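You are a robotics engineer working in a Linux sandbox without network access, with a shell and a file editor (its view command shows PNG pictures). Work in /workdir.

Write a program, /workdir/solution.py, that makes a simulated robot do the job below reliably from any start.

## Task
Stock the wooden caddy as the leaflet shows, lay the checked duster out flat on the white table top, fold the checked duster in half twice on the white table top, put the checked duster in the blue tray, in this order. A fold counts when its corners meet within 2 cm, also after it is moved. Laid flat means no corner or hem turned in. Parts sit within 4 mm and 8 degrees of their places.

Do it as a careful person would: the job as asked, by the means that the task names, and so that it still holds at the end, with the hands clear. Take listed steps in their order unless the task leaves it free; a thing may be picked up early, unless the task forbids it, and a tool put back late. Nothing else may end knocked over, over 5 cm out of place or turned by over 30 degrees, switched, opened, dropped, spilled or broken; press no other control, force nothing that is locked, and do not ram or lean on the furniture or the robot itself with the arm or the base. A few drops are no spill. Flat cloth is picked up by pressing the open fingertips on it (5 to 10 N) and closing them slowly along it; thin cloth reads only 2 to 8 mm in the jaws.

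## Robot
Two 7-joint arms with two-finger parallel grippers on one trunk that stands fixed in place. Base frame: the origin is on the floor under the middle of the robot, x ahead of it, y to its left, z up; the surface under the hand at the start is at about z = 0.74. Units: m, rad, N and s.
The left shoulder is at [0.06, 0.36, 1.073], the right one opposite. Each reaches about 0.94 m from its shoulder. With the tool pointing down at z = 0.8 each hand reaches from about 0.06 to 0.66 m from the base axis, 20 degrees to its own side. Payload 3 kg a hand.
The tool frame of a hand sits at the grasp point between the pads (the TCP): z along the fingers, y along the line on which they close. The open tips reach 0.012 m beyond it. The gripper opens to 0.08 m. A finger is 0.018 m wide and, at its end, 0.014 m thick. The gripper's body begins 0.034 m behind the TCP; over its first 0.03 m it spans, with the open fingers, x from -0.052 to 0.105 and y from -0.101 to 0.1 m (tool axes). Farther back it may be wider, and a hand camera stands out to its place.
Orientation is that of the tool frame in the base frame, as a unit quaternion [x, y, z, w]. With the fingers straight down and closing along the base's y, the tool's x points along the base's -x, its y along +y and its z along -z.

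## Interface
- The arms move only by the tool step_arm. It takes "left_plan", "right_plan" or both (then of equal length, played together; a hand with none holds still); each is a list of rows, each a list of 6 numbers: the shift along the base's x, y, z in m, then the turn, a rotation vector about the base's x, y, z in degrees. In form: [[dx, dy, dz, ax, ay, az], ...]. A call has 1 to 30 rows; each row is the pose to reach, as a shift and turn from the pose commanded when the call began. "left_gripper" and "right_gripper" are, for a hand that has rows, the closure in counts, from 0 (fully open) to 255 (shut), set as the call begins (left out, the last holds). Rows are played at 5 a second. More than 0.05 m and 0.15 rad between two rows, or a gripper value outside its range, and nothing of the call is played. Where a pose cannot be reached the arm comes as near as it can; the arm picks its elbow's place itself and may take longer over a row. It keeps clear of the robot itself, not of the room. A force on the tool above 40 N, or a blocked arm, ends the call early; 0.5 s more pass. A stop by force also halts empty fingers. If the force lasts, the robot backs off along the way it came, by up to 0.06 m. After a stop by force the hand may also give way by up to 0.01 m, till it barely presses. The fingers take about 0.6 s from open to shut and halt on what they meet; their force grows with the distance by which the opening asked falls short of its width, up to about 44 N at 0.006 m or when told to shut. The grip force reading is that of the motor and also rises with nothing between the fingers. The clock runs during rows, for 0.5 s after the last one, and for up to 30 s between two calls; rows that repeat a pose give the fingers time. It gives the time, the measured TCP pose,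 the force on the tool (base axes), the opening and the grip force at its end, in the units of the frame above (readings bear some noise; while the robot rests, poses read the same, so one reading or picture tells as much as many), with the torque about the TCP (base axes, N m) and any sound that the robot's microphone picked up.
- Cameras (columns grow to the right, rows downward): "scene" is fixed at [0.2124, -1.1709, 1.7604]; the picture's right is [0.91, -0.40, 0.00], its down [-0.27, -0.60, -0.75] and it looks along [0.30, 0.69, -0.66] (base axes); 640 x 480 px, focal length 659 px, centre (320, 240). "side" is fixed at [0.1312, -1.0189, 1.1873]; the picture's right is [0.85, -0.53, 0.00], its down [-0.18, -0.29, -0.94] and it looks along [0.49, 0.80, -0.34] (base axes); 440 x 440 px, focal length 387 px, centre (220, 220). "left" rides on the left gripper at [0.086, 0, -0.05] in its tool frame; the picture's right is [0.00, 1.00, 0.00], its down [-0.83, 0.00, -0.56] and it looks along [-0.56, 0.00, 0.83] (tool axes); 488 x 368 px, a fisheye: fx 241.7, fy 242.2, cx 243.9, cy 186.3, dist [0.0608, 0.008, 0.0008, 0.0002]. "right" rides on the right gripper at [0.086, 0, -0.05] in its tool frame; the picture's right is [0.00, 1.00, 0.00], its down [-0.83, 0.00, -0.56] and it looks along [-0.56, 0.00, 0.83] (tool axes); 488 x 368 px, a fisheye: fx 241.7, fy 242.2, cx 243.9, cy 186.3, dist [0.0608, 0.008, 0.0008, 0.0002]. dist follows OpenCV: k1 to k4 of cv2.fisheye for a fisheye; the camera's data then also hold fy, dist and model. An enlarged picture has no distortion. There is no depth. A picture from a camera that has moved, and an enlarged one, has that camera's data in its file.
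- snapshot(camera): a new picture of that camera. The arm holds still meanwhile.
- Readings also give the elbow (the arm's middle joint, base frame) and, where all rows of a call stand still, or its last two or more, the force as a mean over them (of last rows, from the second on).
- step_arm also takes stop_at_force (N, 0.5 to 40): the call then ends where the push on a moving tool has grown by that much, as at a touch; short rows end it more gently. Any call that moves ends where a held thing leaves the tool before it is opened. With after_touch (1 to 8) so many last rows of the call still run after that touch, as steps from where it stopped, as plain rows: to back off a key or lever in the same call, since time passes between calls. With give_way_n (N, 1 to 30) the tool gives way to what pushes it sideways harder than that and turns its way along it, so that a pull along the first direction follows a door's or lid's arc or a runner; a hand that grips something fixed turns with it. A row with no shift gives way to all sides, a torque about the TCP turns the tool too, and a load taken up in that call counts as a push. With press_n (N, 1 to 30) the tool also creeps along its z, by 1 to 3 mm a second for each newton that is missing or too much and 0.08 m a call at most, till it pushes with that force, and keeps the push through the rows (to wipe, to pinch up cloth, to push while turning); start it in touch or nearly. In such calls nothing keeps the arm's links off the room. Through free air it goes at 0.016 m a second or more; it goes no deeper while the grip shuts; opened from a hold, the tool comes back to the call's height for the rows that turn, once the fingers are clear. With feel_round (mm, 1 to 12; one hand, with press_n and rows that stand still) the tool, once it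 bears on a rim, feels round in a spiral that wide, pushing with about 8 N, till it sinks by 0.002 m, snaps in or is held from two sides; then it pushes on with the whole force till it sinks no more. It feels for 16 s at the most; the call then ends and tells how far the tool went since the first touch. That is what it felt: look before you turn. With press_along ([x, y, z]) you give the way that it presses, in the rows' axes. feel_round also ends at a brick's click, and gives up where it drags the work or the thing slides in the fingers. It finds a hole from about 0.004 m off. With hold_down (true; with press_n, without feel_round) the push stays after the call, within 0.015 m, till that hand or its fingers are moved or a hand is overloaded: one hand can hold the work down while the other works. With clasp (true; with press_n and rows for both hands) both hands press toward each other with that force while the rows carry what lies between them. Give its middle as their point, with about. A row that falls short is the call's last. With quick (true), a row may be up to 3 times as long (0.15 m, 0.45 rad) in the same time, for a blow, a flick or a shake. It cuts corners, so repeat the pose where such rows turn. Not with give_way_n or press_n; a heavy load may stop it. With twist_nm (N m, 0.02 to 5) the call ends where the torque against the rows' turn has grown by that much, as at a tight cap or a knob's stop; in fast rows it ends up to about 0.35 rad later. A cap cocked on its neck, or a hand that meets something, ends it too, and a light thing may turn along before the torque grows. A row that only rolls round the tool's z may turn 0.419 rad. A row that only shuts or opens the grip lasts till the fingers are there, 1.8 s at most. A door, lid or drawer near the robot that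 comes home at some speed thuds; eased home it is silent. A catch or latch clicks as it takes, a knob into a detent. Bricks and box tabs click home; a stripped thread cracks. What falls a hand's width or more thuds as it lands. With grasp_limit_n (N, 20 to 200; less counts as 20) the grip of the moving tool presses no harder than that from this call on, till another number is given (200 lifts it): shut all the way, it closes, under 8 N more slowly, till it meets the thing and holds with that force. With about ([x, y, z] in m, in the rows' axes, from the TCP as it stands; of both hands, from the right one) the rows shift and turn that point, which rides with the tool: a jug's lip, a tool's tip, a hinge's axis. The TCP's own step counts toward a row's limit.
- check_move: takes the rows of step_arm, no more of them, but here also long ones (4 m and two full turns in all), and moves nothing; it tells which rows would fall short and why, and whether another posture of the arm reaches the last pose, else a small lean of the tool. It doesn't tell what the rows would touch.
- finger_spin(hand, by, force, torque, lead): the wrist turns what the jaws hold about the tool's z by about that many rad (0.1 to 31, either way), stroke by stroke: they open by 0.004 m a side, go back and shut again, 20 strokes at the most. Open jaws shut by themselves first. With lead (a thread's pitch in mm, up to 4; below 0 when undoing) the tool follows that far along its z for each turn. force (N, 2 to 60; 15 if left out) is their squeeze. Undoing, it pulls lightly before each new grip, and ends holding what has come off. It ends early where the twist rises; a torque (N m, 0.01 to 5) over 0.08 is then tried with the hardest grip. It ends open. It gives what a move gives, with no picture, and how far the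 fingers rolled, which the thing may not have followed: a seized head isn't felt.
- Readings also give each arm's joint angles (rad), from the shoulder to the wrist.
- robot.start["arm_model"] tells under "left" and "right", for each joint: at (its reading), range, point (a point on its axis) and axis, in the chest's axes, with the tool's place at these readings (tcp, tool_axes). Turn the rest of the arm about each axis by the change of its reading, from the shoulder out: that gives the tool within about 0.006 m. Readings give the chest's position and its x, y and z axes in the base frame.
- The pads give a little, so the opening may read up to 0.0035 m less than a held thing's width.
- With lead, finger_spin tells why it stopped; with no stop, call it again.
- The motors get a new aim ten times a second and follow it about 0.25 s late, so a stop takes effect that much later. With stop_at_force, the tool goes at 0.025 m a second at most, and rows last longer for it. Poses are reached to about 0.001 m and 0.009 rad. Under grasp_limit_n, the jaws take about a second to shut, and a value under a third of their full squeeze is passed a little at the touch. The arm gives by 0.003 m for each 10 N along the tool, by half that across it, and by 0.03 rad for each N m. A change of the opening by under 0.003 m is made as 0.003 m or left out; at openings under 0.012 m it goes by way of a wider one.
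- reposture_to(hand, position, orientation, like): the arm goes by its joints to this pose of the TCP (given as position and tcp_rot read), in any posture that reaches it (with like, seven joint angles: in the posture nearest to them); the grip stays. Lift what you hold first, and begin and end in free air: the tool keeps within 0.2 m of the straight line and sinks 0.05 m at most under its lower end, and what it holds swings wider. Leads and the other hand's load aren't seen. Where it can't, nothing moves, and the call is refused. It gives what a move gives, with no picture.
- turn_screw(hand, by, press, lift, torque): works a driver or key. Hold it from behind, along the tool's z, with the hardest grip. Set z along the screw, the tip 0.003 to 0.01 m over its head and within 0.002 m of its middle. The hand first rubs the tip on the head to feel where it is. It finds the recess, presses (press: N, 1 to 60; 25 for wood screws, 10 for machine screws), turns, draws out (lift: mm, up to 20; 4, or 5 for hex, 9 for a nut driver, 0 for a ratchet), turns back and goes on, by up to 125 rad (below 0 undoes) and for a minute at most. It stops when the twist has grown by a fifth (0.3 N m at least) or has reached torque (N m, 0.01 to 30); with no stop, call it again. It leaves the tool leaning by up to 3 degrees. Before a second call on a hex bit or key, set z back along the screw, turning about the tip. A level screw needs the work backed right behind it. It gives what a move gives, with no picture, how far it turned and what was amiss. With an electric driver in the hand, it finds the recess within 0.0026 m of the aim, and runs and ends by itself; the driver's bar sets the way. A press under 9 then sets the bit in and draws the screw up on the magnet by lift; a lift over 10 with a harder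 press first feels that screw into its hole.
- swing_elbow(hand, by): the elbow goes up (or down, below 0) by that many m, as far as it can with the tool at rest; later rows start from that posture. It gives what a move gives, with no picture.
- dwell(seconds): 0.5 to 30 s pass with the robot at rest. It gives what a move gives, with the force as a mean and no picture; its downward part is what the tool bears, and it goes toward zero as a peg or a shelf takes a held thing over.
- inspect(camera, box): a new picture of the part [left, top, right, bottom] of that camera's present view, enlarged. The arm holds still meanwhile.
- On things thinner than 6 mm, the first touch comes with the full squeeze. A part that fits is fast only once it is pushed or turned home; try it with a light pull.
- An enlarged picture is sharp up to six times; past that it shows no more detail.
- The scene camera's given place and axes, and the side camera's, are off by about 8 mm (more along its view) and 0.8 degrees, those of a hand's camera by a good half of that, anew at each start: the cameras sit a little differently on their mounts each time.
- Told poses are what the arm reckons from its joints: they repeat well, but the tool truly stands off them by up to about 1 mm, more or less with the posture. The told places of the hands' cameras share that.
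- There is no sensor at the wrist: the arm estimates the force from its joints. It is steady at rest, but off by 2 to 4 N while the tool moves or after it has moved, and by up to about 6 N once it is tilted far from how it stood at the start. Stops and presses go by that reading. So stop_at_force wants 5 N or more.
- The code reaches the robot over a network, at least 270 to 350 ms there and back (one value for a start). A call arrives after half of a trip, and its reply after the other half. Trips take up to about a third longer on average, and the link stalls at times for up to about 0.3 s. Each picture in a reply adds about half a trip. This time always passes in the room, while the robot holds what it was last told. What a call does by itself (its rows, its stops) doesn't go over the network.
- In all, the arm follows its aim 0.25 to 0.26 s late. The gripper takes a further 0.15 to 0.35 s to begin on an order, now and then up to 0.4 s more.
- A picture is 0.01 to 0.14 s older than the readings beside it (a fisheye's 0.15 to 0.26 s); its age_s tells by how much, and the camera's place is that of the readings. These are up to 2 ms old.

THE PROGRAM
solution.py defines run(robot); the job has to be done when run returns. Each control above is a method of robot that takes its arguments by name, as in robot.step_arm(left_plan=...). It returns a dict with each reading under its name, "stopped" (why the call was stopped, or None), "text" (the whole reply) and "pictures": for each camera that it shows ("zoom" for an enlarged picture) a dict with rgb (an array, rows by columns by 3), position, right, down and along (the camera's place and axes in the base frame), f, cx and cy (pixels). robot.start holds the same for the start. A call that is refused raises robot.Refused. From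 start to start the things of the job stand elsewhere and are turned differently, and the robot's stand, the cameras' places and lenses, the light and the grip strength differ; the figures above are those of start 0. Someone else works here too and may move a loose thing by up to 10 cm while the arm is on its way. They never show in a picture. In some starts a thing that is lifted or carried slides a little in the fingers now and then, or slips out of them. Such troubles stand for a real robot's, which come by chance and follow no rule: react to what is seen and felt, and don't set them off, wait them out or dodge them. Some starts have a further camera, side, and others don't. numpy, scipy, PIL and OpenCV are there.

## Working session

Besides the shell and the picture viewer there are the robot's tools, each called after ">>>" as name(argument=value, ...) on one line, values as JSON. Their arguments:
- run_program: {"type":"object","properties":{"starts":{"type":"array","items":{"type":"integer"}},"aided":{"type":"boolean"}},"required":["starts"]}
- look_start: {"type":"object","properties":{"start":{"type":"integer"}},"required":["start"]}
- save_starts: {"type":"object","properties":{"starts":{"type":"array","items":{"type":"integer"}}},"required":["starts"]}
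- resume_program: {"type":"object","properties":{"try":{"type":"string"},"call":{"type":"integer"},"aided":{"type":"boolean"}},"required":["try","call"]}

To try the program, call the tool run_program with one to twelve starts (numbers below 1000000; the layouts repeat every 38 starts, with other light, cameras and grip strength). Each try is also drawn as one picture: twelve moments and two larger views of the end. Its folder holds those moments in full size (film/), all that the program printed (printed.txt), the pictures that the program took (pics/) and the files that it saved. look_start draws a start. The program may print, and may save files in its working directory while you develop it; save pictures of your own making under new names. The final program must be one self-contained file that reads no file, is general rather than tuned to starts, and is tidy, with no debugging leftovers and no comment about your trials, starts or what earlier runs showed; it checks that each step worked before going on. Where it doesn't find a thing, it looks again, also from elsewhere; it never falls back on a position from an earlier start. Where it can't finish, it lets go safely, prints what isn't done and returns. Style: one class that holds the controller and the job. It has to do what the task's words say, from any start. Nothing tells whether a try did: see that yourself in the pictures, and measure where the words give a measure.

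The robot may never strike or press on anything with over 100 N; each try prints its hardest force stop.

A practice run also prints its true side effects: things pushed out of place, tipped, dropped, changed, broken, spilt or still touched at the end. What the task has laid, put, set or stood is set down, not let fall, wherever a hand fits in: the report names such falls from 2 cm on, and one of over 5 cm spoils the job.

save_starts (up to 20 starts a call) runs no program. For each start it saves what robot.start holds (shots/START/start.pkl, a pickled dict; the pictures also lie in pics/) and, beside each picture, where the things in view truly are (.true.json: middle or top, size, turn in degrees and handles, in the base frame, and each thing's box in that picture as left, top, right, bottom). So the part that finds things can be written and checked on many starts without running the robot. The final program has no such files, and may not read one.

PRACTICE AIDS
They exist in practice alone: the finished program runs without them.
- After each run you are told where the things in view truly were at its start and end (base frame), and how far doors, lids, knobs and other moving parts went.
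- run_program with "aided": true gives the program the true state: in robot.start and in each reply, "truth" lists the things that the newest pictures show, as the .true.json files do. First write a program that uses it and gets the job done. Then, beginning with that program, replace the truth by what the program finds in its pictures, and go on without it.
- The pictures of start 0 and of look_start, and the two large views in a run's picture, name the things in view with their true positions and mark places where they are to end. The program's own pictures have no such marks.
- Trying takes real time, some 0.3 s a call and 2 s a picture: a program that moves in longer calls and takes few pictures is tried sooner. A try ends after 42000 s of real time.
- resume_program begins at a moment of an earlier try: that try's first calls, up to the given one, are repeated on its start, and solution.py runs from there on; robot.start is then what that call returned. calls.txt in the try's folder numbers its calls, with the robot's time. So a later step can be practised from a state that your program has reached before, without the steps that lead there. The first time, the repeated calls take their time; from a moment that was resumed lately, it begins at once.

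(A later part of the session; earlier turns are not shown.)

```bash
cd /workdir && cat src/j_fold.py src/k_run.py dev/hook.py dev/f2.py tools/build.sh tools/lib.py
```

```text
    # ------------------------------------------------------------ folding

    @staticmethod
    def ridge_grip(left, right, lead=0.0):
        """The hold and the grip of two hands that pinch up one ridge, lead ahead of two spots."""
        ahead = unit(leftward(right - left))
        return (np.array([*(left + right) / 2 + lead * ahead, bearing(ahead), PINCH_Z + 0.007]),
                {hand: np.array([0.0, SIDE[hand] * length(left - right) / 2, np.pi / 2]) for hand in HANDS})

    def fold(self, corners, half, insets, lead):
        """Lift a sheet by the thread that halves its first side, and draw it up over the table's edge, folded.

        half gives the half sides that it is to have then, insets how far inside its near and its far edge it is
        pinched. Gives its corners, as they are seen.
        """
        near, far = sorted(middle_thread(self.duster_view, corners), key=lambda end: end @ heading(self.table[2]))
        spots, hang = [near + insets[0] * unit(far - near), far - insets[1] * unit(far - near)], 2 * half[1]
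        grips, width = [(0.0, *self.ridge_grip(*spots[::way], lead)) for way in (1, -1)], 2 * half[0]
        plan, end = self.plan_lay(grips, hang, width, [True], self.span, low=0.012)
        self.note_fold("start", plan)
        for press in (self.press, self.press + 3, self.press - 3, self.press):
            self.pinch(plan, self.span, press)
            self.note_fold("pinch", plan)
            if max(map(self.opening, HANDS)) < 0.0085:
                break
            self.unpinch(plan, self.span, press)
        else:
            raise RuntimeError("the jaws would not shut on it")
        self.follow(plan, 2, 6, 0.02, settle=4)
        self.note_fold("hang", plan)
        self.check_hold(plan)
        self.follow(plan, 6, -1, 0.015)
        self.note_fold("lay", plan)
        self.duster = to_base(end, [-hang / 2, 0.0])
        self.set_jaws(plan, 0.024)
        for shift in ((0, 0, 0.006), 0.05 * heading(end[2])):
            self.nudge(dict.fromkeys(plan, shift))
        self.withdraw(plan)
        self.note_fold("end", plan)
        return self.see_folded(half)

    def see_folded(self, half):
        """The corners of the folded duster. Its size must be what layers that meet give it."""
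        corners = corners_of(self.see_duster(), half)
        excess = length(corners - np.roll(corners, -1, 0)) - np.tile(2 * half, 2)
        print("  excess", excess * 1000)
        if np.abs(excess).max() > 0.03:
            raise RuntimeError("its corners do not meet")
        return corners

    # ------------------------------------------------------------ the tray

    def plan_drag(self, goal):
        """Plan to take the tray by one of its walls and draw it to a place."""
        start, self.tray = self.tray, None
        rows = np.array([[*place, TABLE_Z + TRAY_HEIGHT - 0.008]
                         for place in (start, (*goal[:2], start[2] + wrap(2 * (goal[2] - start[2])) / 2))])
        plans = [self.plan_pinches(tracks_of({hand: np.array([*heading(way) * (TRAY_HALF - 0.002), way + np.pi / 2])},
                                             rows), 0.04)
                 for hand in HANDS for way in np.arange(0, 4, 1 + within(start, TRAY_HALF, self.duster)) * np.pi / 2]
        self.tray = start
        return self.cheapest(plans)

    def see_tray(self):
        """Find the tray anew, from close by or, failing that, over the whole table."""
        view = self.look_at(self.tray, 0.36, slant=0.15)
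        if not (view is not None and self.find_tray([view]) or self.find_tray(self.survey())):
            raise RuntimeError("the tray was not found")

    def drag_tray(self, goal):
        """Draw the tray over the table to a place, and see that it stands there."""
        for _ in range(4):
            if length(self.tray[:2] - goal[:2]) < 0.015 and abs(wrap(2 * (self.tray[2] - goal[2]))) < 0.2:
                return
            plan = self.plan_drag(goal)
            self.take_up(plan)
            self.move({hand: [way["path"][0], shifted(way["path"][1], 0.03)] for hand, way in plan.items()}, opening=0.04)
            if not self.follow(plan, 1, 2, 0.005, stop_at_force=8):
                self.set_jaws(plan, 0.0, grasp_limit_n=200)
                self.follow(plan, 2, 3, 0.02)
                self.tray = goal
            self.let_go(plan, 0.04)
            self.see_tray()
        raise RuntimeError("the tray would not go to its place")

    def plan_stow(self, corners, tray):
        """Plan to pinch the folded duster behind its last fold and draw it in over the near rim of a tray."""
        right, left = max((corners[:2], corners[2:]), key=lambda side: side.sum(0) @ heading(self.table[2]))
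        yaw = bearing(leftward(right - left))
        edge = to_base([*left, yaw], [0.0, to_local([*left, yaw], corners.mean(0))[1], yaw])
        hold, grip = self.ridge_grip(*to_base(edge, [[-0.05, way * (DUSTER_HALF[0] / 2 - 0.022)] for way in (1, -1)]))
        yaw += wrap(2 * (tray[2] - yaw)) / 2
        wall = to_base([*tray[:2], yaw], [-TRAY_HALF[0], 0.0, yaw])
        rows = [[*to_base(place, [ahead, 0.0, place[2]]), PINCH_Z + up] for place, ahead, up in (
            (hold, 0.0, 0.007), (hold, -0.018, 0.05), (hold, -0.03, 0.116), (wall, -0.04, 0.116), (wall, -0.04, 0.071),
            (wall, 0.0, 0.066), (wall, 0.04, 0.04), (wall, 0.09, 0.03), (wall, 0.19, 0.028), (wall, 0.172, 0.011))]
        now, self.tray = self.tray, tray
        plan = self.plan_pinches(tracks_of(grip, np.array(rows)), STACK_SPAN)
        self.tray = now
        return plan

    def stow(self, corners, home):
        """Put the folded duster in the tray: at its home if both hands get there, else beside the duster."""
        along = to_local(self.table, corners)[:, 1].min() - TRAY_HALF[1]
        for place in [home, *self.on_table([-0.19, -0.15], along - np.array([0.03, 0.06]), [0.0, -0.2, -0.4])]:
            if side_gap(block(place, TRAY_HALF, 0), along_sides(corners)).min() > 0.02 and self.plan_stow(corners, place):
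                break
        else:
            raise RuntimeError("the hands cannot reach into the tray")
        self.drag_tray(place)
        plan = self.cheapest([self.plan_stow(self.see_folded(DUSTER_HALF / 2), self.tray)])
        self.pinch(plan, STACK_SPAN, 12)
        self.follow(plan, 2, 6, 0.02, settle=2)
        self.check_hold(plan)
        self.follow(plan, 6, -2, 0.015)
        self.follow(plan, -2, -1, 0.008)
        self.duster = self.tray[:2]
        self.unpinch(plan, STACK_SPAN, 12)
        if not within(self.tray, TRAY_HALF + 0.005, self.see_folded(DUSTER_HALF / 2)).all():
            raise RuntimeError("it does not lie in the tray")

    # ------------------------------------------------------------ the job

    def stock_caddy(self):
        """Seat all the parts, in the leaflet's order."""
        self.get_bearings()
        for step in STOCK:
            try:
                self.stock_part(step)
            except RuntimeError as trouble:
                raise RuntimeError(f"the {step.colour} {step.shape.name}: {trouble}") from trouble

    def tidy_duster(self):
        """Make room, lay the duster flat, fold it twice and stow it. After a mishap it is laid flat anew."""
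        self.duster, self.heap = self.duster if self.heap else self.work_spot(), []
        self.see_tray()
        self.home = self.tray
        self.drag_tray(self.on_table([-0.15], [-0.54], [0.0])[0])
        for _ in range(4):
            try:
                corners = self.lay_flat()
                print("STAGE flat")
                corners = self.fold(corners, DUSTER_HALF[::-1] / [1, 2], (0.02, 0.02), 0.0)
                print("STAGE fold1")
                corners = self.fold(corners, DUSTER_HALF / 2, (0.015, 0.036), 0.0)
                print("STAGE fold2")
                self.stow(corners, self.home)
                print("STAGE stowed")
                break
            except RuntimeError as trouble:
                print(f"Trouble with the duster: {trouble}")
                self.put_down()
                self.see_duster()
                return
        self.drag_tray(self.home)
        self.see_folded(DUSTER_HALF / 2)
        for hand in HANDS:
            self.park(hand)
import sys, time, pickle, traceback
def setup(robot):
    sys.stdout=open('log.txt','w',buffering=1); np.set_printoptions(precision=4,suppress=True,linewidth=200)
    job=Job(robot); job.t0=time.time(); job.ncall=0; job.truth={}
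    order=job.order
    def logged(control,**a):
        r=order(control,**a); job.ncall+=1
        for t in r.get('truth') or []:
            o=job.truth.get(t['name']); job.truth[t['name']]=t
            if o and 'centre' in t and 'tape' not in t['name'] and length(np.subtract(o['centre'],t['centre']))>0.012 and max(o['centre'][2],t['centre'][2])<(0.8 if 'leaf' not in t['name'] else 2): print('  MOVED',t['name'],o['centre'],t['centre'],o.get('yaw'),t.get('yaw'),'tilt',t.get('tilt'))
        if r.get('truth'): job.truths=r['truth']
        H=[h for h in HANDS if h+'_plan' in a or a.get('hand')==h]
        print('#%d %.1f/%.0f'%(job.ncall,job.readings['t'],time.time()-job.t0),control[:4],a.get('camera',''),*[f"{h[0]} n{len(a.get(h+'_plan',[]))} p{job.readings[h+'_position']} f{job.readings[h+'_contact_force']} w{job.opening(h)}" for h in H],
              'dq %.2f'%np.abs(job.joints(a['hand'])-a['like']).max() if 'like' in a else '',*[k for k in a if k in('press_n','stop_at_force','feel_round')],r.get('stopped') or '')
        return r
    job.order=logged
    def note_held(view,held,step):
        c=transform(view['tool']@held,[0,0,step.shape.height/2]); T=[t for t in getattr(job,'truths',[]) if step.shape.name in t['name'] and step.colour in t['name']]
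        if T:
            t=min(T,key=lambda t:length(t['centre']-c)); d=(t['centre']-c)@(view['tool']@held)[:3,:3]
            if length(d)>0.003 or t['tilt']>3:
                print('  SLID',d*1000,t['tilt']); job.saved.setdefault('slid',[]).append((view,held,step[0],step[1][0],t))
    def note_trouble(step):
        job.order('snapshot',camera='scene')
        print('  TRUTH',[(t['centre'],t['tilt']) for t in getattr(job,'truths',[]) if step.shape.name in t['name'] and step.colour in t['name']])
    def note_stray(views,step,spot):
        T=[t for t in getattr(job,'truths',[]) if step.shape.name in t['name'] and step.colour in t['name']]
        print('  STRAY TRUTH',[(t['centre'],t['tilt']) for t in T]); job.nstray=getattr(job,'nstray',0)+1
        dump('stray%d'%job.nstray,dict(views=views,step=STOCK.index(step),spot=spot,truth=T,state=state(job),wide=getattr(job,'wide',None)))
    spots=job.stray_spots
    def stray_spots(views,colour): job.wide=views; return spots(views,colour)
    job.stray_spots=stray_spots
    def note_duster(views,outline):
        job.ndust=getattr(job,'ndust',0)+1; d=job.truth.get('checked duster')
        if d: D=np.array(d['own_corners']); print('  DUSTER',job.ndust,D[:,:2].tolist(),'adj',np.round(length(D-np.roll(D,-1,0))*1000),d['top_z'],d['lies_open'])
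        dump('dust%02d'%job.ndust,dict(views=[{k:v for k,v in w.items() if k!='whole'} for w in views],outline=outline,truth=d,state=state(job),call=job.ncall))
    def note_fold(tag,plan):
        if not job.truth: return
        if tag!='start': job.order('inspect',camera='right',box=[174,178,314,318])
        D=np.array(job.truth['checked duster']['own_corners']); l,r=[plan[h]['path'][1][:3,3] if tag=='start' else job.pose(h)[:3,3] for h in HANDS]
        X=np.c_[to_local([*(l+r)[:2]/2,bearing(-leftward((l-r)[:2]))],D),D[:,2]-l[2]]*1000
        if tag=='start':
            job.pairs=sorted([(i,j%4) for i in range(4) for j in(i-1,i+1) if X[i,0]>0>X[j%4,0]],key=lambda p:X[p[0],1]); job.line='  FOLD s%d p%d'%(job.span*1000,job.press)
        job.line+=' | %s '%tag[0]+' '.join('%d,%d'%(length(X[j,::2])-length(X[i,::2]),X[j,1]-X[i,1]) for i,j in job.pairs)+(' w%d,%d'%tuple(round(1000*job.opening(h)) for h in HANDS) if tag=='pinch' else '')
        if tag=='end': print(job.line,'max %d'%(1000*spread(D)))
    job.note_fold=note_fold; job.span,job.press=0.07,10
    job.note_duster=note_duster; job.note_hang=job.note_action=lambda:None
    job.note_stray=note_stray; job.note_held=note_held; job.note_trouble=note_trouble
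    return job
def pack(x):
    if isinstance(x,dict): return {k:(v.astype(np.float16) if k in('image','whole') else pack(v)) for k,v in x.items()}
    if isinstance(x,(list,tuple)): return [pack(v) for v in x]
    return x
def dump(name,x): pickle.dump(pack(x),open(name+'.pkl','wb'))
def state(j):
    d={k:getattr(j,k,None) for k in ('table','tray','leaflet','caddy','heap','duster','home','mount','gains','rest','arms')}
    d['loose']=[(p.colour,p.shape.name,p.spot,p.axis) for p in j.loose]; d['seated']=[STOCK.index(p) for p in j.seated]; return d
def restore(j,d):
    SH={s.name:s for s in (SPOOL,POT,ROLL)}
    for k,v in d.items(): setattr(j,k,v)
    j.loose=[Part(c,SH[n],np.array(s),np.array(a)) for c,n,s,a in d['loose']]; j.seated=[STOCK[i] for i in d['seated']]
def resume(robot):
    import base64
    st=robot.start
    if 'left_position' not in st: st=dict(st,**robot.dwell(seconds=0.5))
    S=pickle.loads(base64.b64decode(STATES)); key=min(S,key=lambda k:np.abs(np.r_[st['left_position'],st['right_position']]-k).sum())
    Job.arm_model=lambda s,h:S[key]['arms'][h]
    class R:
        start=st
        def __getattr__(s,k): return getattr(robot,k)
    job=setup(R()); restore(job,S[key]); return job
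def duster(job,cam='scene'):
    job.order('snapshot',camera=cam); d=job.truth['checked duster']; print('   duster',d['own_corners'],d['top_z'],d['lies_open']); return np.array(d['own_corners'])
def spread(C): return length(C[:,None]-C).max()
def layers(job,yaw,tag):
    job.order('snapshot',camera='scene'); d=job.truth['checked duster']; D=np.array(d['own_corners']); R=np.c_[to_local([*D.mean(0)[:2],yaw],D),D[:,2]-D[:,2].mean()]
    print('  L',tag,np.round(R*1000).astype(int).tolist(),'adj',np.round(length(D-np.roll(D,-1,0))*1000),'max %.0f'%(1000*spread(D)),d['top_z'],d['lies_open']); return D
def watch(job,zoom=None):
    order=job.order
    def watched(control,**a):
        r=order(control,**a)
        if control=='step_arm':
            l,q=job.pose('left')[:3,3],job.pose('right')[:3,3]
            if zoom:
                for h in HANDS: order('inspect',camera=h,box=zoom)
            else: order('snapshot',camera='scene')
            d=job.truth['checked duster']; D=np.array(d['own_corners'])
            print('  W%d'%job.ncall,np.round(np.c_[to_local([*(l+q)[:2]/2,bearing(-leftward((l-q)[:2]))],D),D[:,2]-l[2]]*1000).astype(int).tolist(),d['top_z'],'z%.3f'%l[2],[job.opening(h) for h in HANDS])
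        return r
    job.order=watched
def shot(job,size=0.25,cams=('scene',)):
    c=np.mean([job.pose(h)[:3,3] for h in HANDS if job.pose(h)[2,3]<1.0 or job.opening(h)<0.02] or [at_height(job.duster,0.8)],0)-[0,0,0.05]
    for cam in cams:
        if cam not in job.saved: job.saved[cam]=job.look(cam)
        v=job.saved[cam]; half=size*v['focal'][0]/length(c-v['frame'][:3,3])
        Job.order(job,'inspect',camera=cam,box=np.round(np.clip(project(v,c)+[[-half],[half]],0,v['image'].shape[1::-1])).astype(int).ravel().tolist())
def film(job,size=0.22,cams=('scene',)):
    order=job.order
    def filmed(control,**a):
        r=order(control,**a)
        if control=='step_arm': shot(job,size,cams)
        return r
    job.order=filmed
def tplan(job,spots,yaw,opening,flips=(0.0,np.pi),hands=HANDS):
    track=np.array([[*p,yaw,PINCH_Z+0.008] for p in spots])
    return job.cheapest(job.plan_pinches({h:track},opening,flips) for h in hands)
def rub(job,spot,shift,yaw,opening,press):
    plan=tplan(job,[spot,spot+shift],yaw,opening)
    job.come_down(plan,opening); job.bear_down(plan,press,shifts=dict.fromkeys(plan,shift)); job.ease_off(plan,press); job.withdraw(plan)
def TC(job): return np.array(job.truth['checked duster']['own_corners'])
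def turn_out(job,outline,out,d,hang,span=0.046,inset=0.02,pics=False,apart=0.006):
    c=outline.mean(0); place=[*c,bearing(out)]; loc=to_local(place,outline)
    front=np.median(loc[(np.abs(loc[:,1])<0.1)&(loc[:,0]>0),0]); x=front-d
    band=loc[np.abs(loc[:,0]-x)<0.03,1]
    spots=to_base(place,[[x,band[band>0].min()-inset],[x,band[band<0].max()+inset]])
    plans=[]
    for way in (1,-1):
        hold,grip=job.ridge_grip(*spots[::way])
        rows=np.array([hold+[*(a*out),0,up] for a,up in ((0,0),(-0.005,0.03),(-0.01,hang),(-0.04,hang-0.03),(-0.02-0.7*hang,0.25*hang),(-0.01-hang,0.001),(0.02,0.001))])
        plans.append(job.plan_pinches(tracks_of(grip,rows),span))
    plan=job.cheapest(plans); S=(lambda:shot(job,0.22)) if pics else (lambda:0)
    job.pinch(plan,span,8); S()
    job.follow(plan,2,4,0.02,settle=3); S()
    job.follow(plan,4,7,0.012); S()
    job.bear_down(plan,7,span); S()
    mid=np.mean([job.aim[h][:2,3] for h in HANDS],0)
    job.bear_down(plan,7,shifts={h:(hang+0.03)*out+apart*unit(job.aim[h][:2,3]-mid) for h in HANDS})
    job.ease_off(plan,7); job.withdraw(plan)
def relay(job,C,k,d=0.035,inset=0.02,span=0.04,low=0.05,flip=1,ways=(True,False),pics=False,push=0.06,apart=0.008):
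    a,b,pa,pb=C[k],C[(k+1)%4],C[k-1],C[(k+2)%4]; S=(lambda:shot(job,0.27)) if pics else (lambda:0)
    spots=[a+inset*unit(b-a)+d*unit(pa-a),b+inset*unit(a-b)+d*unit(pb-b)]; grips=[]
    for w in (1,-1):
        hold,grip=job.ridge_grip(*spots[::w])
        if flip*heading(hold[2])@(a-pa)<0: hold[2]=wrap(hold[2]+np.pi); grip={h:g*[1,-1,1] for h,g in grip.items()}
        grips.append((0,hold,grip))
    sp=length(a-b); hang=(0.31 if sp>0.34 else 0.41)-d-0.02
    plan,end=job.plan_lay(grips,hang,sp,list(ways),span,low=low)
    job.pinch(plan,span,8); print('  w',[job.opening(h) for h in HANDS])
    job.follow(plan,2,3,0.03,settle=2)
    gapv=lambda:job.aim['left'][:2,3]-job.aim['right'][:2,3]
    g0=gapv(); job.nudge({h:0.05*SIDE[h]*unit(g0) for h in HANDS},0.005,stop_at_force=5); job.check_hold(HANDS)
    extra=length(gapv())-length(g0)-0.012; print('  taut',length(gapv()),extra)
    P=[plan[h]['path'] for h in HANDS]; U=[unit(l[:2,3]-r[:2,3]) for l,r in zip(*P)]
    for h,path in zip(HANDS,P): plan[h]['path']=[shifted(p,0,SIDE[h]*extra/2*u) for p,u in zip(path,U)]
    job.follow(plan,2,6,0.03,settle=3); job.follow(plan,6,-1,0.02); S()
    job.duster=to_base(end,[-hang/2,0.0]); out=heading(end[2])
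    job.move({h:[shifted(job.aim[h],PINCH_Z+up-job.aim[h][2,3],-bk*out) for bk,up in ((-0.03,0.02),(-0.045,0.006))] for h in HANDS},0.01)
    if flip<0 or push is None:
        job.set_jaws(plan,0.024)
        for shift in ((0,0,0.006),0.05*out): job.nudge(dict.fromkeys(plan,shift))
        return job.withdraw(plan)
    job.bear_down(plan,7,span); S()
    mid=np.mean([job.aim[h][:2,3] for h in HANDS],0)
    job.bear_down(plan,7,shifts={h:push*out+apart*unit(job.aim[h][:2,3]-mid) for h in HANDS})
    job.ease_off(plan,7); job.withdraw(plan)
def ACW(job):
    D=TC(job)[:,:2]; return D if leftward(D[1]-D[0])@(D[2]-D[1])>0 else D[::-1]
def side_toward(C,way): return int(np.argmax((C+np.roll(C,-1,0))@way))
def smooth(job,a,b,apart=0.02,push=(0,0),span=0.0,press=5,turn=np.pi/2):
    plans=[]
    for w in (1,-1):
        hold,grip=job.ridge_grip(*[a,b][::w]); plans.append(job.plan_pinches(tracks_of(grip,hold[None]),span,np.arange(4)*np.pi/2 if span==0 else (0,np.pi)))
    plan=job.cheapest(plans); job.come_down(plan,span)
    job.bear_down(plan,press,shifts={h:np.array(push)+apart*unit(job.aim[h][:2,3]-(a+b)/2) for h in HANDS})
    job.ease_off(plan,press); job.withdraw(plan)
def inner(C,k,r=0.025): return C[k%4]+r*(unit(C[(k+1)%4]-C[k%4])+unit(C[k%4-1]-C[k%4]))
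def close(job,p,yaw,h=0.2,slant=0.8,r=0.1):
    v=job.look_at(np.array(p[:2]),h,slant=slant,yaw=yaw)
    if v is not None: job.enlarge(v,at_height(p[:2],TABLE_Z),r)
def comb(job,mid,out,start,stop,z=0.7555,half=0.125,step=0.01):
    plans=[]; side=leftward(out)
    for w in (1,-1):
        hold,grip=job.ridge_grip(mid+w*half*side,mid-w*half*side); grip={h:g*[1,1,0] for h,g in grip.items()}
        plans.append(job.plan_pinches(tracks_of(grip,np.array([[*(mid+a*out),hold[2],z] for a in (start,stop)])),0.08))
    plan=job.cheapest(plans); job.come_down(plan,0.08); shot(job,0.22); job.follow(plan,2,3,step); job.withdraw(plan)
def comb1(job,mid,out,start,stop,z=0.7555,opening=0.08,step=0.01):
    plan=job.cheapest(job.plan_pinches({h:np.array([[*(mid+a*out),bearing(out),z] for a in (start,stop)])},opening) for h in HANDS)
    job.come_down(plan,opening); job.follow(plan,2,3,step); job.withdraw(plan)
def comb2(job,spot,out,start,stop,anchor,z=0.7555,opening=0.08,step=0.01):
    plans=[]
    for h in HANDS:
        T={h:np.array([[*(spot+a*out),bearing(out),z] for a in (start,stop)]),OTHER[h]:np.array([[*anchor,bearing(out),PINCH_Z+0.005]]*2)}
        plans.append(job.plan_pinches(T,opening))
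    plan=job.cheapest(plans); h,o=plan
    job.come_down(plan,opening); job.nudge({o:(0,0)},settle=4,press_n=6,press_along=[0,0,-1],hold_down=True)
    job.follow({h:plan[h]},2,3,step); shot(job,0.22); job.ease_off([o],6); job.withdraw(plan)
def run(robot):
    job=setup(robot)
    try:
        job.stock_caddy(); print('STAGE stocked',job.ncall); dump('stocked',state(job))
        job.heap=[]; job.see_tray(); job.home=job.tray; job.drag_tray(job.on_table([-0.15], [-0.54], [0.0])[0])
        for k in range(2):
            try:
                C=job.lay_flat(); print('STAGE flat',job.ndust)
                job.span,job.press=(0.07,0.05)[k],10
                C=job.fold(C, DUSTER_HALF[::-1] / [1, 2], (0.02, 0.02), 0.0)
                job.span,job.press=(0.07,0.08)[k],16
                C=job.fold(C, DUSTER_HALF / 2, (0.015, 0.036), 0.0)
                if k:
                    job.stow(C,job.home); print('STAGE stowed',spread(duster(job))); job.drag_tray(job.home); job.see_duster(); print('STAGE home',spread(duster(job)))
            except RuntimeError as e: print('Trouble',e); job.put_down()
    except Exception: traceback.print_exc(file=sys.stdout)
    dump('state',state(job))
#!/bin/bash
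cd /workdir; cat src/[a-y]_*.py "$@" > solution.py; python3 -c "import ast;ast.parse(open('solution.py').read())"
import sys,glob,types,pickle,time; sys.path.insert(0,'/workdir/tools')
import numpy as np, cv2
import truth as TR
from mont import grid as montage, L
np.set_printoptions(precision=4,suppress=True,linewidth=170)
exec(''.join(open(f).read() for f in sorted(glob.glob('/workdir/src/[a-y]_*.py'))))
def job(s):
    return Job(types.SimpleNamespace(start=TR.load(s)))
def start_views(j): return [j.view_of(p,c) for c,p in j.robot.start['pictures'].items()]
def u8(im): return np.nan_to_num(im).clip(0,255).astype(np.uint8)
def topshow(im): return np.ascontiguousarray(u8(im).swapaxes(0,1)[::-1,::-1])
def unpack(x):
    if isinstance(x,dict): return {k:(v.astype(np.float32) if k in('image','whole') else unpack(v)) for k,v in x.items()}
    if isinstance(x,(list,tuple)): return [unpack(v) for v in x]
    return x
def undump(p): return unpack(pickle.load(open(p,'rb')))
class Fake:
    """kinematic stand-in for the robot"""
    class Refused(Exception): pass
    def __init__(s,n): s.start=TR.load(n); s.job=None; s.n=0
    def put(s,h,q):
        T=s.job.flange(h,q[None])[0]; return {h+'_position':T[:3,3],h+'_tcp_rot':Rotation.from_matrix(T[:3,:3]).as_quat(),h+'_joint angles':q,'stopped':None,'text':''}
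    def reposture_to(s,hand,like,**k): s.n+=1; return s.put(hand,np.array(like))
    def snapshot(s,camera): return {'pictures':{camera:s.start['pictures'][camera]}}
    def step_arm(s,**a):
        r={}
        for h in HANDS:
            if h+'_plan' in a:
                q=s.job.joints(h)[None]; T=s.job.aim[h]
                for row in a[h+'_plan']:
                    q,ok=s.job.solve(h,q,rigid(Rotation.from_rotvec(row[3:],degrees=True).as_matrix()@T[:3,:3],T[:3,3]+row[:3])[None],3)
                r.update(s.put(h,q[0]))
                if h+'_gripper' in a: r[h+'_gripper_width']=max(0.003,0.08*(1-a[h+'_gripper']/255))
        return r
def fake(n):
    r=Fake(n); r.job=Job(r); return r.job

def recal(j,S,more=()):
    for h in HANDS:
        V,c=S[h]; j.mount[h]=np.eye(4)
        for v in V: j.remount(v)
        j.fit_mount(h,V,j.track_features(V,c))
    for v in [*S['survey'],*more]: j.remount(v)

def truth_job(s):
    j=fake(s); T=TR.things(s); V=start_views(j)
    def pl(n):
        t=TR.get(T,n); return np.array([*t.get('centre',t.get('top'))[:2],np.radians(t['yaw']+90)])
    j.table=pl('white table top'); j.tray=pl('tray'); j.find_leaflet(V)
    for h in HANDS: j.park(h)
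    j.caddy=pl('wooden caddy')
    for t in T:
        for sh in (SPOOL,POT,ROLL):
            if sh.name in t['name']: j.loose.append(Part(t['name'].split()[0],sh,at_height(t['centre'],TABLE_Z)))
    j.T=T
    return j
exec(open('/workdir/dev/hook.py').read())
def pic_view(j,f):
    import json
    p=json.load(open(f[:-4]+'.json')); p['rgb']=L(f); cam=f.split('_')[-1][:-4]
    if cam in HANDS:
        told=rigid(np.transpose([p[a] for a in ('right','down','along')]),p['position']); s=j.robot.start; q=s['pictures'][cam]
        t0=rigid(np.transpose([q[a] for a in ('right','down','along')]),q['position']); T=told@np.linalg.inv(t0)@rigid(Rotation.from_quat(s[cam+'_tcp_rot']).as_matrix(),s[cam+'_position'])
        j.readings[cam+'_position']=T[:3,3]; j.readings[cam+'_tcp_rot']=Rotation.from_matrix(T[:3,:3]).as_quat()
        j.readings[cam+'_joint angles']=j.trace(cam,T[None,None],np.zeros(1))[0][0,0]; j.readings[OTHER[cam]+'_joint angles']=j.rest[OTHER[cam]]
    return j.view_of(p,cam)
def run_job(r,name='state'):
    j=fake(int(r.split('start')[-1])%38); d=pickle.load(open(r+'/%s.pkl'%name,'rb')); restore(j,d.get('state',d)); return j
```

```bash
cd /workdir && cat src/d_see.py
```

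```text
    # ------------------------------------------------------------ seeing

    def view_of(self, picture, camera):
        """A white-balanced picture with its camera's data, the robot's own parts blanked out as NaN."""
        image = picture["rgb"].astype(np.float32)
        if camera not in self.gains:
            pixels = image[::4, ::4].reshape(-1, 3)
            pale = pixels[(pixels.min(1) > 0.72 * pixels.max(1)) & (pixels.max(1) < 250)]
            self.gains[camera] = 170 / np.median(pale[pale[:, 0] >= np.percentile(pale[:, 0], 35)], 0)
        told = rigid(np.transpose([picture[axis] for axis in ("right", "down", "along")]), picture["position"])
        view = {"camera": camera, "told": told, "frame": told, "tool": self.pose(camera) if camera in HANDS else None,
                "focal": np.array([picture["f"], picture.get("fy", picture["f"])]),
                "centre": np.array([picture["cx"], picture["cy"]]) - 0.5, "dist": picture.get("dist"),
                "image": image * self.gains[camera]}
        view["whole"] = view["image"].copy()
        self.remount(view)
        rows, columns = image.shape[:2]
        lines = sight_lines(view, np.stack(np.meshgrid(np.arange(1.5, columns, 4), np.arange(1.5, rows, 4)), -1))
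        hidden = np.zeros(lines.shape[:2], bool)
        for hand in HANDS:
            centres, radii = self.body(hand, self.joints(hand)[None], self.opening(hand))
            offsets, radii = centres[0] - view["frame"][:3, 3], 1.15 * radii + 0.003
            apart = length(offsets) > np.maximum(1.2 * radii, 0.06)
            widths = np.sqrt(1 - (radii[apart] / length(offsets[apart])) ** 2)
            hidden |= (lines @ unit(offsets[apart]).T > widths).any(-1)
        hidden = cv2.resize(hidden.astype(np.uint8), (columns, rows), interpolation=cv2.INTER_NEAREST)
        blank = ndimage.binary_dilation(ndimage.binary_erosion(image.max(-1) == 0, iterations=2), iterations=6)
        view["image"][(hidden > 0) | blank] = np.nan
        return view

    def remount(self, view):
        """Set a hand camera's view to where that camera is known to sit."""
        if view["tool"] is not None:
            view["frame"] = view["tool"] @ self.mount[view["camera"]] @ np.linalg.inv(view["tool"]) @ view["told"]

    def look(self, camera):
        """A new view from a camera."""
        return self.view_of(self.order("snapshot", camera=camera)["pictures"][camera], camera)

    def enlarge(self, view, point, reach):
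        """A new, enlarged view of what lies within reach of a point in a hand camera's last view."""
        half = reach * view["focal"][0] / length(point - view["frame"][:3, 3])
        box = np.clip(project(view, point) + [[-half], [half]], 0, view["image"].shape[1::-1])
        reply = self.order("inspect", camera=view["camera"], box=np.round(box).astype(int).ravel().tolist())
        return self.view_of(reply["pictures"]["zoom"], view["camera"])

    def viewpoints(self, hand, target, height, yaw=None, slant=0.3):
        """Choices of poses whose camera, height above a point, sees it from about slant off the vertical."""
        outward = bearing(target[:2] - self.arms[hand]["points"][0, :2])
        wanted = self.table[2] if yaw is None else yaw
        choices = []
        for turn, extra, tilt in grid([0, -0.4, 0.4, -0.8, 0.8], [0, 0.15, 0.3, 0.45], [0, 0.25, 0.5]):
            ahead = heading(wanted + turn)
            eye = at_height(target[:2] - height * np.tan(slant + extra) * ahead, TABLE_Z + height)
            pose = camera_pose(eye, wanted + turn, tilt * heading(outward) + (slant + extra - 0.45) * ahead)
            choices.append((abs(turn) + 3 * extra + 3 * tilt, [pose]))
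        return choices

    def look_at(self, target, height, hands=HANDS, margin=0.025, **how):
        """A view of a point of the table from the hand camera that gets there best, or None."""
        plans = [self.plan({hand: self.viewpoints(hand, target, height, **how)}, margin=margin) for hand in hands]
        costs = [plan[hand]["cost"] + length(target[:2] - self.arms[hand]["points"][0, :2]) if plan else np.inf
                 for hand, plan in zip(hands, plans)]
        if not np.isfinite(min(costs)):
            return None
        self.take_up(plans[np.argmin(costs)])
        return self.look(hands[np.argmin(costs)])

    @staticmethod
    def track_features(views, centre):
        """The pixels (views x features, NaN if lost) of small features of the things about a centre."""
        step, level = 0.001, TABLE_Z + 0.025
        raster = level_grid(centre, 0.26, step, level)
        pictures, valid = [], []
        for view in views:
            grey = np.log(sample(view, raster)[..., 1] + 15)
            seen = np.isfinite(grey)
            grey = np.where(seen, grey, np.nanmean(grey))
            detail = cv2.GaussianBlur(grey, (0, 0), 1.0) - cv2.GaussianBlur(grey, (0, 0), 8.0)
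            pictures.append(np.clip(128 + 110 * detail, 0, 255).astype(np.uint8))
            valid.append(ndimage.minimum_filter(seen, 25, mode="constant").astype(np.uint8))
        first = cv2.goodFeaturesToTrack(pictures[0], 250, 0.02, 8, mask=valid[0], blockSize=9)
        if first is None:
            raise RuntimeError("the camera shows nothing to take its bearings by")
        tracks = [first[:, 0]]
        for picture, seen in zip(pictures[1:], valid[1:]):
            there, found, _ = cv2.calcOpticalFlowPyrLK(pictures[0], picture, first, None, winSize=(15, 15), maxLevel=3)
            back, _, _ = cv2.calcOpticalFlowPyrLK(picture, pictures[0], there, None, winSize=(15, 15), maxLevel=3)
            good = (found[:, 0] > 0) & (length(back - first)[:, 0] < 0.3)
            good &= ndimage.map_coordinates(seen, there[:, 0, ::-1].T, order=0) > 0
            tracks.append(np.where(good[:, None], there[:, 0], np.nan))
        tracks = np.array(tracks)
        tracks = tracks[:, np.isfinite(tracks[..., 0]).sum(0) >= 3]
        return np.array([project(view, at_height(raster[0, 0, :2] + step * track, level))
                         for view, track in zip(views, tracks)])

    def fit_mount(self, hand, views, pixels):
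        """Shift and turn a hand's camera till its sight lines to each feature meet. Gives their median miss."""
        seen = np.isfinite(pixels[..., 0])

        def misses(change):
            turn = Rotation.from_rotvec(change[3:]).as_matrix()
            self.mount[hand] = rigid(turn, change[:3] + CAMERA_SEAT - turn @ CAMERA_SEAT)
            for view in views:
                self.remount(view)
            lines = np.array([sight_lines(view, np.nan_to_num(row)) for view, row in zip(views, pixels)])
            eyes = np.array([view["frame"][:3, 3] for view in views])[:, None, :, None]
            across = (np.eye(3) - lines[..., None] * lines[..., None, :]) * seen[..., None, None]
            points = np.linalg.solve(across.sum(0) + 1e-9 * np.eye(3), (across @ eyes).sum(0))
            return (across @ unit((points - eyes)[..., 0])[..., None])[..., 0][seen]

        best = least_squares(lambda change: np.r_[misses(change).ravel(), 0.2 * change], np.zeros(6),
                             loss="cauchy", f_scale=0.001, x_scale=0.005, diff_step=None, max_nfev=30)
        return np.median(length(misses(best.x)))

    def calibrate(self, hand, centre):
        """Learn how a hand's camera sits on its mount, by turning it over the things about a centre."""
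        ahead = unit(centre - self.arms[hand]["points"][0, :2])
        views = []
        for k, (turn, pitch, roll) in enumerate(((0.0, -0.15, 0.0), (0.0, -0.6, 0.0), (-0.6, -0.2, 0.45),
                                                 (-1.5, 0.0, 0.15), (0.0, 0.3, 0.0), (0.6, -0.2, -0.45),
                                                 (1.5, 0.0, -0.15))):
            choices = []
            for share, back in grid([1.0, 0.8, 0.6, 0.4], [0.07, 0.1, 0.14]):
                eye = at_height(centre - back * ahead + 0.03 * min(k, 1) * heading(2.4 * k), TABLE_Z + 0.29)
                choices.append((10 * back - 3 * share, [camera_pose(eye, bearing(ahead) + share * turn,
                                                                    share * (pitch * ahead + roll * leftward(ahead)))]))
            plan = self.plan({hand: choices}, margin=0.045)
            if plan is not None:
                self.take_up(plan)
                views.append(self.look(hand))
        self.saved[hand] = (views, centre)
        if len(views) < 4 or self.fit_mount(hand, views, self.track_features(views, centre)) > 0.004:
            self.mount[hand] = np.eye(4)
            return False
        return True

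    @staticmethod
    def fit_outline(views, feature, corners, places, step, finest=0.005):
        """The place at which a flat shape stands out best from its surroundings in a feature.

        The search begins at places, about step apart. Gives the place and each side's contrast.
        """
        images = [feature(view["image"]) for view in views]
        sides = np.roll(corners, -1, 0) - corners
        edge = corners[:, None] + np.linspace(0.05, 0.95, 12)[:, None] * sides[:, None]
        inward = unit(np.roll(sides, -1, 0))[:, None]

        def contrast(places, blur):
            inner, outer = (to_base(places[:, None, None], edge + way * blur * inward) for way in (1, -1))
            steps = np.array([sample(view, inner, image) - sample(view, outer, image)
                              for view, image in zip(views, images)])
            return np.nansum(np.clip(steps / 0.4, -1, 1), (0, 3)) / (np.isfinite(steps).sum((0, 3)) + 4)

        return best_place(contrast, places, step, finest, length(corners[:, :2]).max())

    def find_table(self, views, finest):
        """Find the table as the largest light area. Tells whether its edges bear that out."""
        step = 0.01
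        raster = level_grid((0.7, 0.0), 1.5, step, TABLE_Z)
        light = [np.clip(4 * (lightness(sample(view, raster)) - 4.4), -2, 1) for view in views]
        votes = np.nan_to_num(np.fmin.reduce(light), nan=0.1).astype(np.float32)
        middle, size = (len(raster) - 1) / 2, tuple(np.round(2 * TABLE_HALF / step).astype(int).tolist())
        guesses = []
        for yaw in np.arange(-0.9, 0.9, 0.03):
            turned = cv2.warpAffine(votes, cv2.getRotationMatrix2D((middle, middle), np.degrees(yaw), 1), votes.shape)
            _, score, _, spot = cv2.minMaxLoc(cv2.blur(turned, size), np.uint8(length(raster - raster.mean((0, 1))) < 0.7))
            guesses.append((score, *to_base((0.7, 0.0, yaw), step * (np.array(spot) - middle)), yaw))
        places = max(guesses)[1:] + grid(*[np.linspace(-0.06, 0.06, 7)] * 3)
        top = at_height(rectangle(TABLE_HALF), TABLE_Z)
        self.table, contrast = self.fit_outline(views, lightness, top, places, 0.03, finest)
        self.contrast = contrast
        return max(contrast[0], contrast[2]) > 0.15 and contrast[1] + contrast[3] > 0.5

    @staticmethod
    def leaflet_card():
        """The corners of the leaflet's leaning card, in the frame of its foot."""
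        return at_height(rectangle((LEAFLET_SETBACK / 2, LEAFLET_HALF_WIDTH)) + [LEAFLET_SETBACK / 2, 0],
                         TABLE_Z + LEAFLET_HEIGHT * np.array([1, 0, 0, 1]))

    def find_leaflet(self, views):
        """Find the leaflet; if it is not made out, all the back of the table is avoided."""
        places = self.on_table(np.arange(0.04, 0.18, 0.015), np.arange(-0.5, 0.5, 0.015), np.arange(-0.3, 0.31, 0.075))
        place, contrast = self.fit_outline(views, lightness, self.leaflet_card(), places, 0.012)
        self.contrast = contrast
        self.leaflet = place if contrast.sum() > 0.5 else None

    def find_tray(self, views):
        """Find the tray by its rim. Tells whether it was seen."""
        rim = at_height(rectangle(TRAY_HALF), TABLE_Z + TRAY_HEIGHT)
        places = self.on_table(np.arange(-0.27, 0.28, 0.03), np.arange(-0.6, 0.61, 0.03), np.arange(-1.5, 1.6, 0.2))
        place, contrast = self.fit_outline(views, blueness, rim, places, 0.03)
        self.contrast = contrast
        if contrast.sum() > 1:
            self.tray = place
        return contrast.sum() > 1

    def on_table(self, depths, widths, yaws):
        """A raster of places given in the table's frame, in the base frame."""
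        return to_base(self.table, grid(depths, widths, yaws)) + [0, 0, self.table[2]]

    def busiest_spot(self, hand, views):
        """The spot in easy reach of a hand about which the views show the most coloured detail."""
        raster = level_grid(self.table, 0.75, 0.005, TABLE_Z + 0.02)
        local = to_local(self.table, raster)
        inside = (np.abs(local) < TABLE_HALF - 0.03).all(-1) & (local[..., 0] < 0.05)
        detail = []
        for view in views:
            picture = sample(view, raster)
            warmth = np.maximum(picture[..., 0] - picture[..., 2], 0)
            detail.append(np.nan_to_num(np.hypot(*np.gradient(warmth)), nan=-1.0))
        busy = ndimage.gaussian_filter(np.clip(np.max(detail, 0), 0, 30) * inside, 14)
        distance = length(raster[..., :2] - self.arms[hand]["points"][0, :2])
        ease = np.exp(-((distance - 0.52) / 0.2) ** 2) * (local[..., 1] < TABLE_HALF[1] - 0.3) * (local[..., 0] < -0.1)
        return raster[np.unravel_index(np.argmax(busy * ease), busy.shape)][:2]

    def survey(self, offset=0.0):
        """Views from above of the whole front of the table; an offset gives other viewpoints."""
        views = [self.look_at(to_base(self.table, [-0.12 + offset, along - abs(offset)]), 0.36, margin=0.04)
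                 for along in (-0.38, -0.05, 0.22, 0.48)]
        return [view for view in views if view is not None]

    def take_stock(self, views):
        """Find the tray, the caddy and the loose parts in views of the whole table."""
        self.find_tray(views)
        self.find_caddy(views, self.on_table(np.arange(-0.28, 0.2, 0.02), np.arange(-0.6, 0.6, 0.02),
                                             np.arange(0, 2 * np.pi, 0.2)))
        if self.tray is None or self.caddy is None:
            raise RuntimeError("the tray or the caddy was not found")
        self.fit_caddy(min(views, key=lambda view: length(view["frame"][:2, 3] - self.caddy[:2])))
        self.find_heap(views)
        self.find_parts(views)

    def get_bearings(self):
        """Find the furniture, calibrate the hand cameras and find the things of the job."""
        views = [self.view_of(picture, camera) for camera, picture in self.robot.start["pictures"].items()]
        if not self.find_table(views, 0.02):
            raise RuntimeError("the table was not found")
        for hand in HANDS:
            self.park(hand)
        for hand in HANDS:
            self.calibrate(hand, self.busiest_spot(hand, [view for view in views if view["camera"] in HANDS]))
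        overview = self.saved["survey"] = self.survey()
        self.find_table(overview, 0.004)
        self.find_leaflet(overview + [self.look("scene")])
        self.take_stock(overview)
```

```bash
cd /workdir && cat tools/hist.py; cat tools/outl.py tools/seq.py tools/zs.py; ls runs | tail -30; python3 tools/hist.py runs/060_* | cut -c1-400
```

```text
# compact history of the lay-flat rounds
import sys,re
for r in sys.argv[1:]:
    out=''
    for l in open(r+'/log.txt'):
        if l.startswith('  DUSTER'): out+=' | %s:%d'%(l.split()[1],100*float(l.split()[-1]))
        elif l.startswith('  slid'): out+='s'
        elif l.startswith('  taut'): out+=' T%s'%l.split()[1][2:4]
        elif l.startswith('  lay'): out+=('e' if 'True' in l else 'd') if 'left right' in l else ' tr'
        elif l.startswith('  flat True'): out+='F'
        elif l.startswith('  act'): out+=' '+l.split()[1]
        elif l.startswith('Trouble') and out: out+=' !'+('reach' if 'reach' in l else 'fing' if 'fingers' in l else 'force' if 'force' in l else l.split()[-1])
    print(r[5:],out)
exec(open('/workdir/tools/lib.py').read())
import os
T=[];N=[];size=int(sys.argv[2])
for f in sys.argv[3:]:
    D=undump(f); O=D['outline']; O=Job.sharpen(D['views'][-1],O) if 'SH' in os.environ else O; c=(O.min(0)+O.max(0))/2; half=np.ptp(O,axis=0).max()/2+0.03; st=2*half/size
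    R=level_grid(c,half,st,TABLE_Z+0.002); im=u8(sample(D['views'][-1],R)).copy()
    px=lambda p:np.int32(np.round((np.array(p)[...,:2]-R[0,0,:2])/st))
    cv2.polylines(im,[px(O)],True,(0,0,255),1)
    op=D['truth']['lies_open'] if D['truth'] else 1; H=DUSTER_HALF if op>0.9 else DUSTER_HALF[::-1]/[1,2] if op>0.4 else DUSTER_HALF/2
    if 'SH' in os.environ:
        C=corners_of(O,H); E=middle_thread(D['views'][-1],C); cv2.polylines(im,[px(E)],False,(0,255,255),1); print(f,np.round(1000*(length(C-np.roll(C,-1,0))-np.tile(2*H,2))),np.round(1000*(E-(C+np.roll(C,-1,0))[::2]/2))[:,1])
    for q in D['truth']['own_corners'] if D['truth'] else (): cv2.circle(im,tuple(px(q).tolist()),2,(0,220,0),-1)
    T.append(topshow(im)); N.append(f.split('start')[1].replace('/dust','.')[:-4])
montage(T,int(sys.argv[1]),'/workdir/view/a.png',N)
# seq.py cols size run k... : top views at one scale, with the pinches that followed
exec(open('/workdir/tools/lib.py').read())
import re,os
cols,size=int(sys.argv[1]),int(sys.argv[2]); ims=[]; R=float(os.environ.get('R',0.28))
for a in sys.argv[3:]:
    if not a.isdigit(): r='/workdir/runs/'+a; log=open(r+'/log.txt').read(); continue
    d=undump(r+'/dust%02d.pkl'%int(a)); O=d['outline']; c=(O.min(0)+O.max(0))/2; st=2*R/size
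    im=topshow(sample(d['views'][-1],level_grid(c,R,st,TABLE_Z+0.003))*1.2); n=len(im)
    px=lambda p:tuple(np.int32(np.round((n-1)/2-(np.array(p)[1::-1]-c[::-1])/st)).tolist())
    if d['truth']:
        for k,p in enumerate(d['truth']['own_corners']): cv2.circle(im,px(p),3,(0,255,0) if k%2 else (0,160,255),-1)
    seg=log.split('  DUSTER %d '%int(a))[1].split('  DUSTER')[0]
    for l in [l for l in seg.split('\n') if 'press_n' in l][:1]:
        for p in re.findall(r' p(\[.*?\])',l): cv2.circle(im,px(eval(p)),6,(0,0,255),2)
    cv2.putText(im,r.split('start')[1]+'.'+a+' '+' '.join(re.findall(r'taut (\S+)',seg)+re.findall(r'  act (\S+)',seg)),(2,14),0,0.5,(255,0,255),2); ims.append(cv2.resize(im,(size,size)))
montage(ims,cols,'/workdir/view/a.png')
# zs.py size cols [skip]: all zoom pictures of the last run
exec(open('/workdir/tools/lib.py').read())
import os
r=os.environ.get('R') or sorted(glob.glob('/workdir/runs/*'))[-1]; s=int(sys.argv[1])
F=sorted(glob.glob(r+'/pics/*zoom*.png'),key=lambda f:int(f.split('/')[-1].split('_')[0]))[int(sys.argv[3]) if len(sys.argv)>3 else 0:]
montage([cv2.resize(L(f),(s,s),interpolation=cv2.INTER_AREA) for f in F],int(sys.argv[2]),'/workdir/view/a.png')
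056_start2
056_start4
056_start5
056_start7
056_start8
056_start9
057_start9
058_start9
059_start9
060_start1
060_start13
060_start14
060_start2
060_start4
060_start5
060_start7
060_start8
061_start13
062_start13
063_start13
064_start13
065_start13
066_start13
067_start13
068_start13
069_start13
070_start13
071_start13
072_start13
073_start13
060_start1  | 1:17 tr | 2:30 tr | 3:41 T32d | 4:56 T38d | 5:57 T31e | 6:75 T27d | 7:85ss | 8:94ss | 9:97ss | 10:97 !fing | 11:90 T27e | 12:91ss | 13:97ss | 14:93ss | 15:94s | 16:96s | 17:97 T27d | 18:87ss | 19:95ss | 20:97ss | 21:97s | 22:95 T27e | 23:92ss | 24:97s | 25:97s | 26:97Fe | 27:50e | 28:27 | 29:27 tr | 30:40 T30e | 31:54 T27d | 32:56 T38d | 33:65 T29d | 34:92ss | 35:96s | 36:94ss | 37:9
060_start13  | 1:15 tr | 2:42 T37e | 3:42 T27d | 4:40 T40e | 5:36 T29d | 6:52 T21d | 7:85s | 8:90ss | 9:90ss | 10:90Fs | 11:90 T29e | 12:83ss | 13:89s | 14:89s | 15:90Fs | 16:90 T24d | 17:85s | 18:90ss | 19:90ss | 20:90s | 21:91s | 22:91 T26e | 23:85ss | 24:89s | 25:92s | 26:92s | 27:92 T24d | 28:85 !reach | 29:86ss | 30:79s !flat | 31:91 !reach | 32:88s | 33:92ss | 34:92 !reach | 35:87s | 36:91 T
060_start14  | 1:20 tr | 2:38 T38d | 3:40 !fing | 4:42 T31e | 5:86ss | 6:95Fs | 7:96s | 8:97Fe | 9:51e !it !way
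060_start2  | 1:21 tr | 2:28 T41e | 3:38 T28d | 4:75 T20e !force | 5:61 !fing | 6:62 T31e | 7:44 T30d | 8:62 T29d | 9:69 T25e | 10:79 T30d | 11:69 T39e | 12:50 T26d | 13:60 T36e | 14:51 T20e !force | 15:69 T37e | 16:52 T28d | 17:66 T23e | 18:80 T26d | 19:71 T24e | 20:63 T34e | 21:39 T26d | 22:68ss | 23:81s | 24:93ss | 25:89s | 26:95 T26e | 27:83s !reach | 28:82ss | 29:87ss | 30:88s !flat | 31:87s 
060_start4 
060_start5 
060_start7  | 1:19 tr | 2:32 T24e | 3:53 T29d | 4:86ss | 5:96s | 6:96Fs | 7:97Fs | 8:97Fe | 9:50e | 10:28 | 11:28 tr | 12:23 tr | 13:31 tr | 14:32 tr | 15:27 tr | 16:30 tr | 17:27 tr | 18:32 tr | 19:27 tr | 20:21 tr | 21:23 tr | 22:40 T40d | 23:55 !fing | 24:52 T38e | 25:41 T30d | 26:52 T38e | 27:55 T27d | 28:53 T29d | 29:33 T30e | 30:56 T32e | 31:39 T34d | 32:37 T32d | 33:38 T27e | 34:44 T36d | 3
060_start8  | 1:18 tr | 2:33 tr | 3:28 T37e | 4:38 T30d | 5:61 T41e | 6:53 T19e | 7:72s | 8:59 T39e | 9:49 T30e | 10:47 T27e | 11:42 T23e | 12:45 tr !fing | 13:45 tr | 14:57 T25d | 15:64 T30e | 16:74 T23e | 17:59 T22e !force | 18:55 T27d | 19:79s | 20:80ss | 21:81ss | 22:80s | 23:81s | 24:82 !fing | 25:76 T30d | 26:69 T36e | 27:44 T26d | 28:67 !fing | 29:63 T24d | 30:51 tr !flat | 31:37 T36e | 32:
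```

```bash
cd /workdir && R=0.25 python3 tools/seq.py 2 700 060_start7 8 060_start14 8 060_start1 26 060_start13 9
```

```text
(no output)
```

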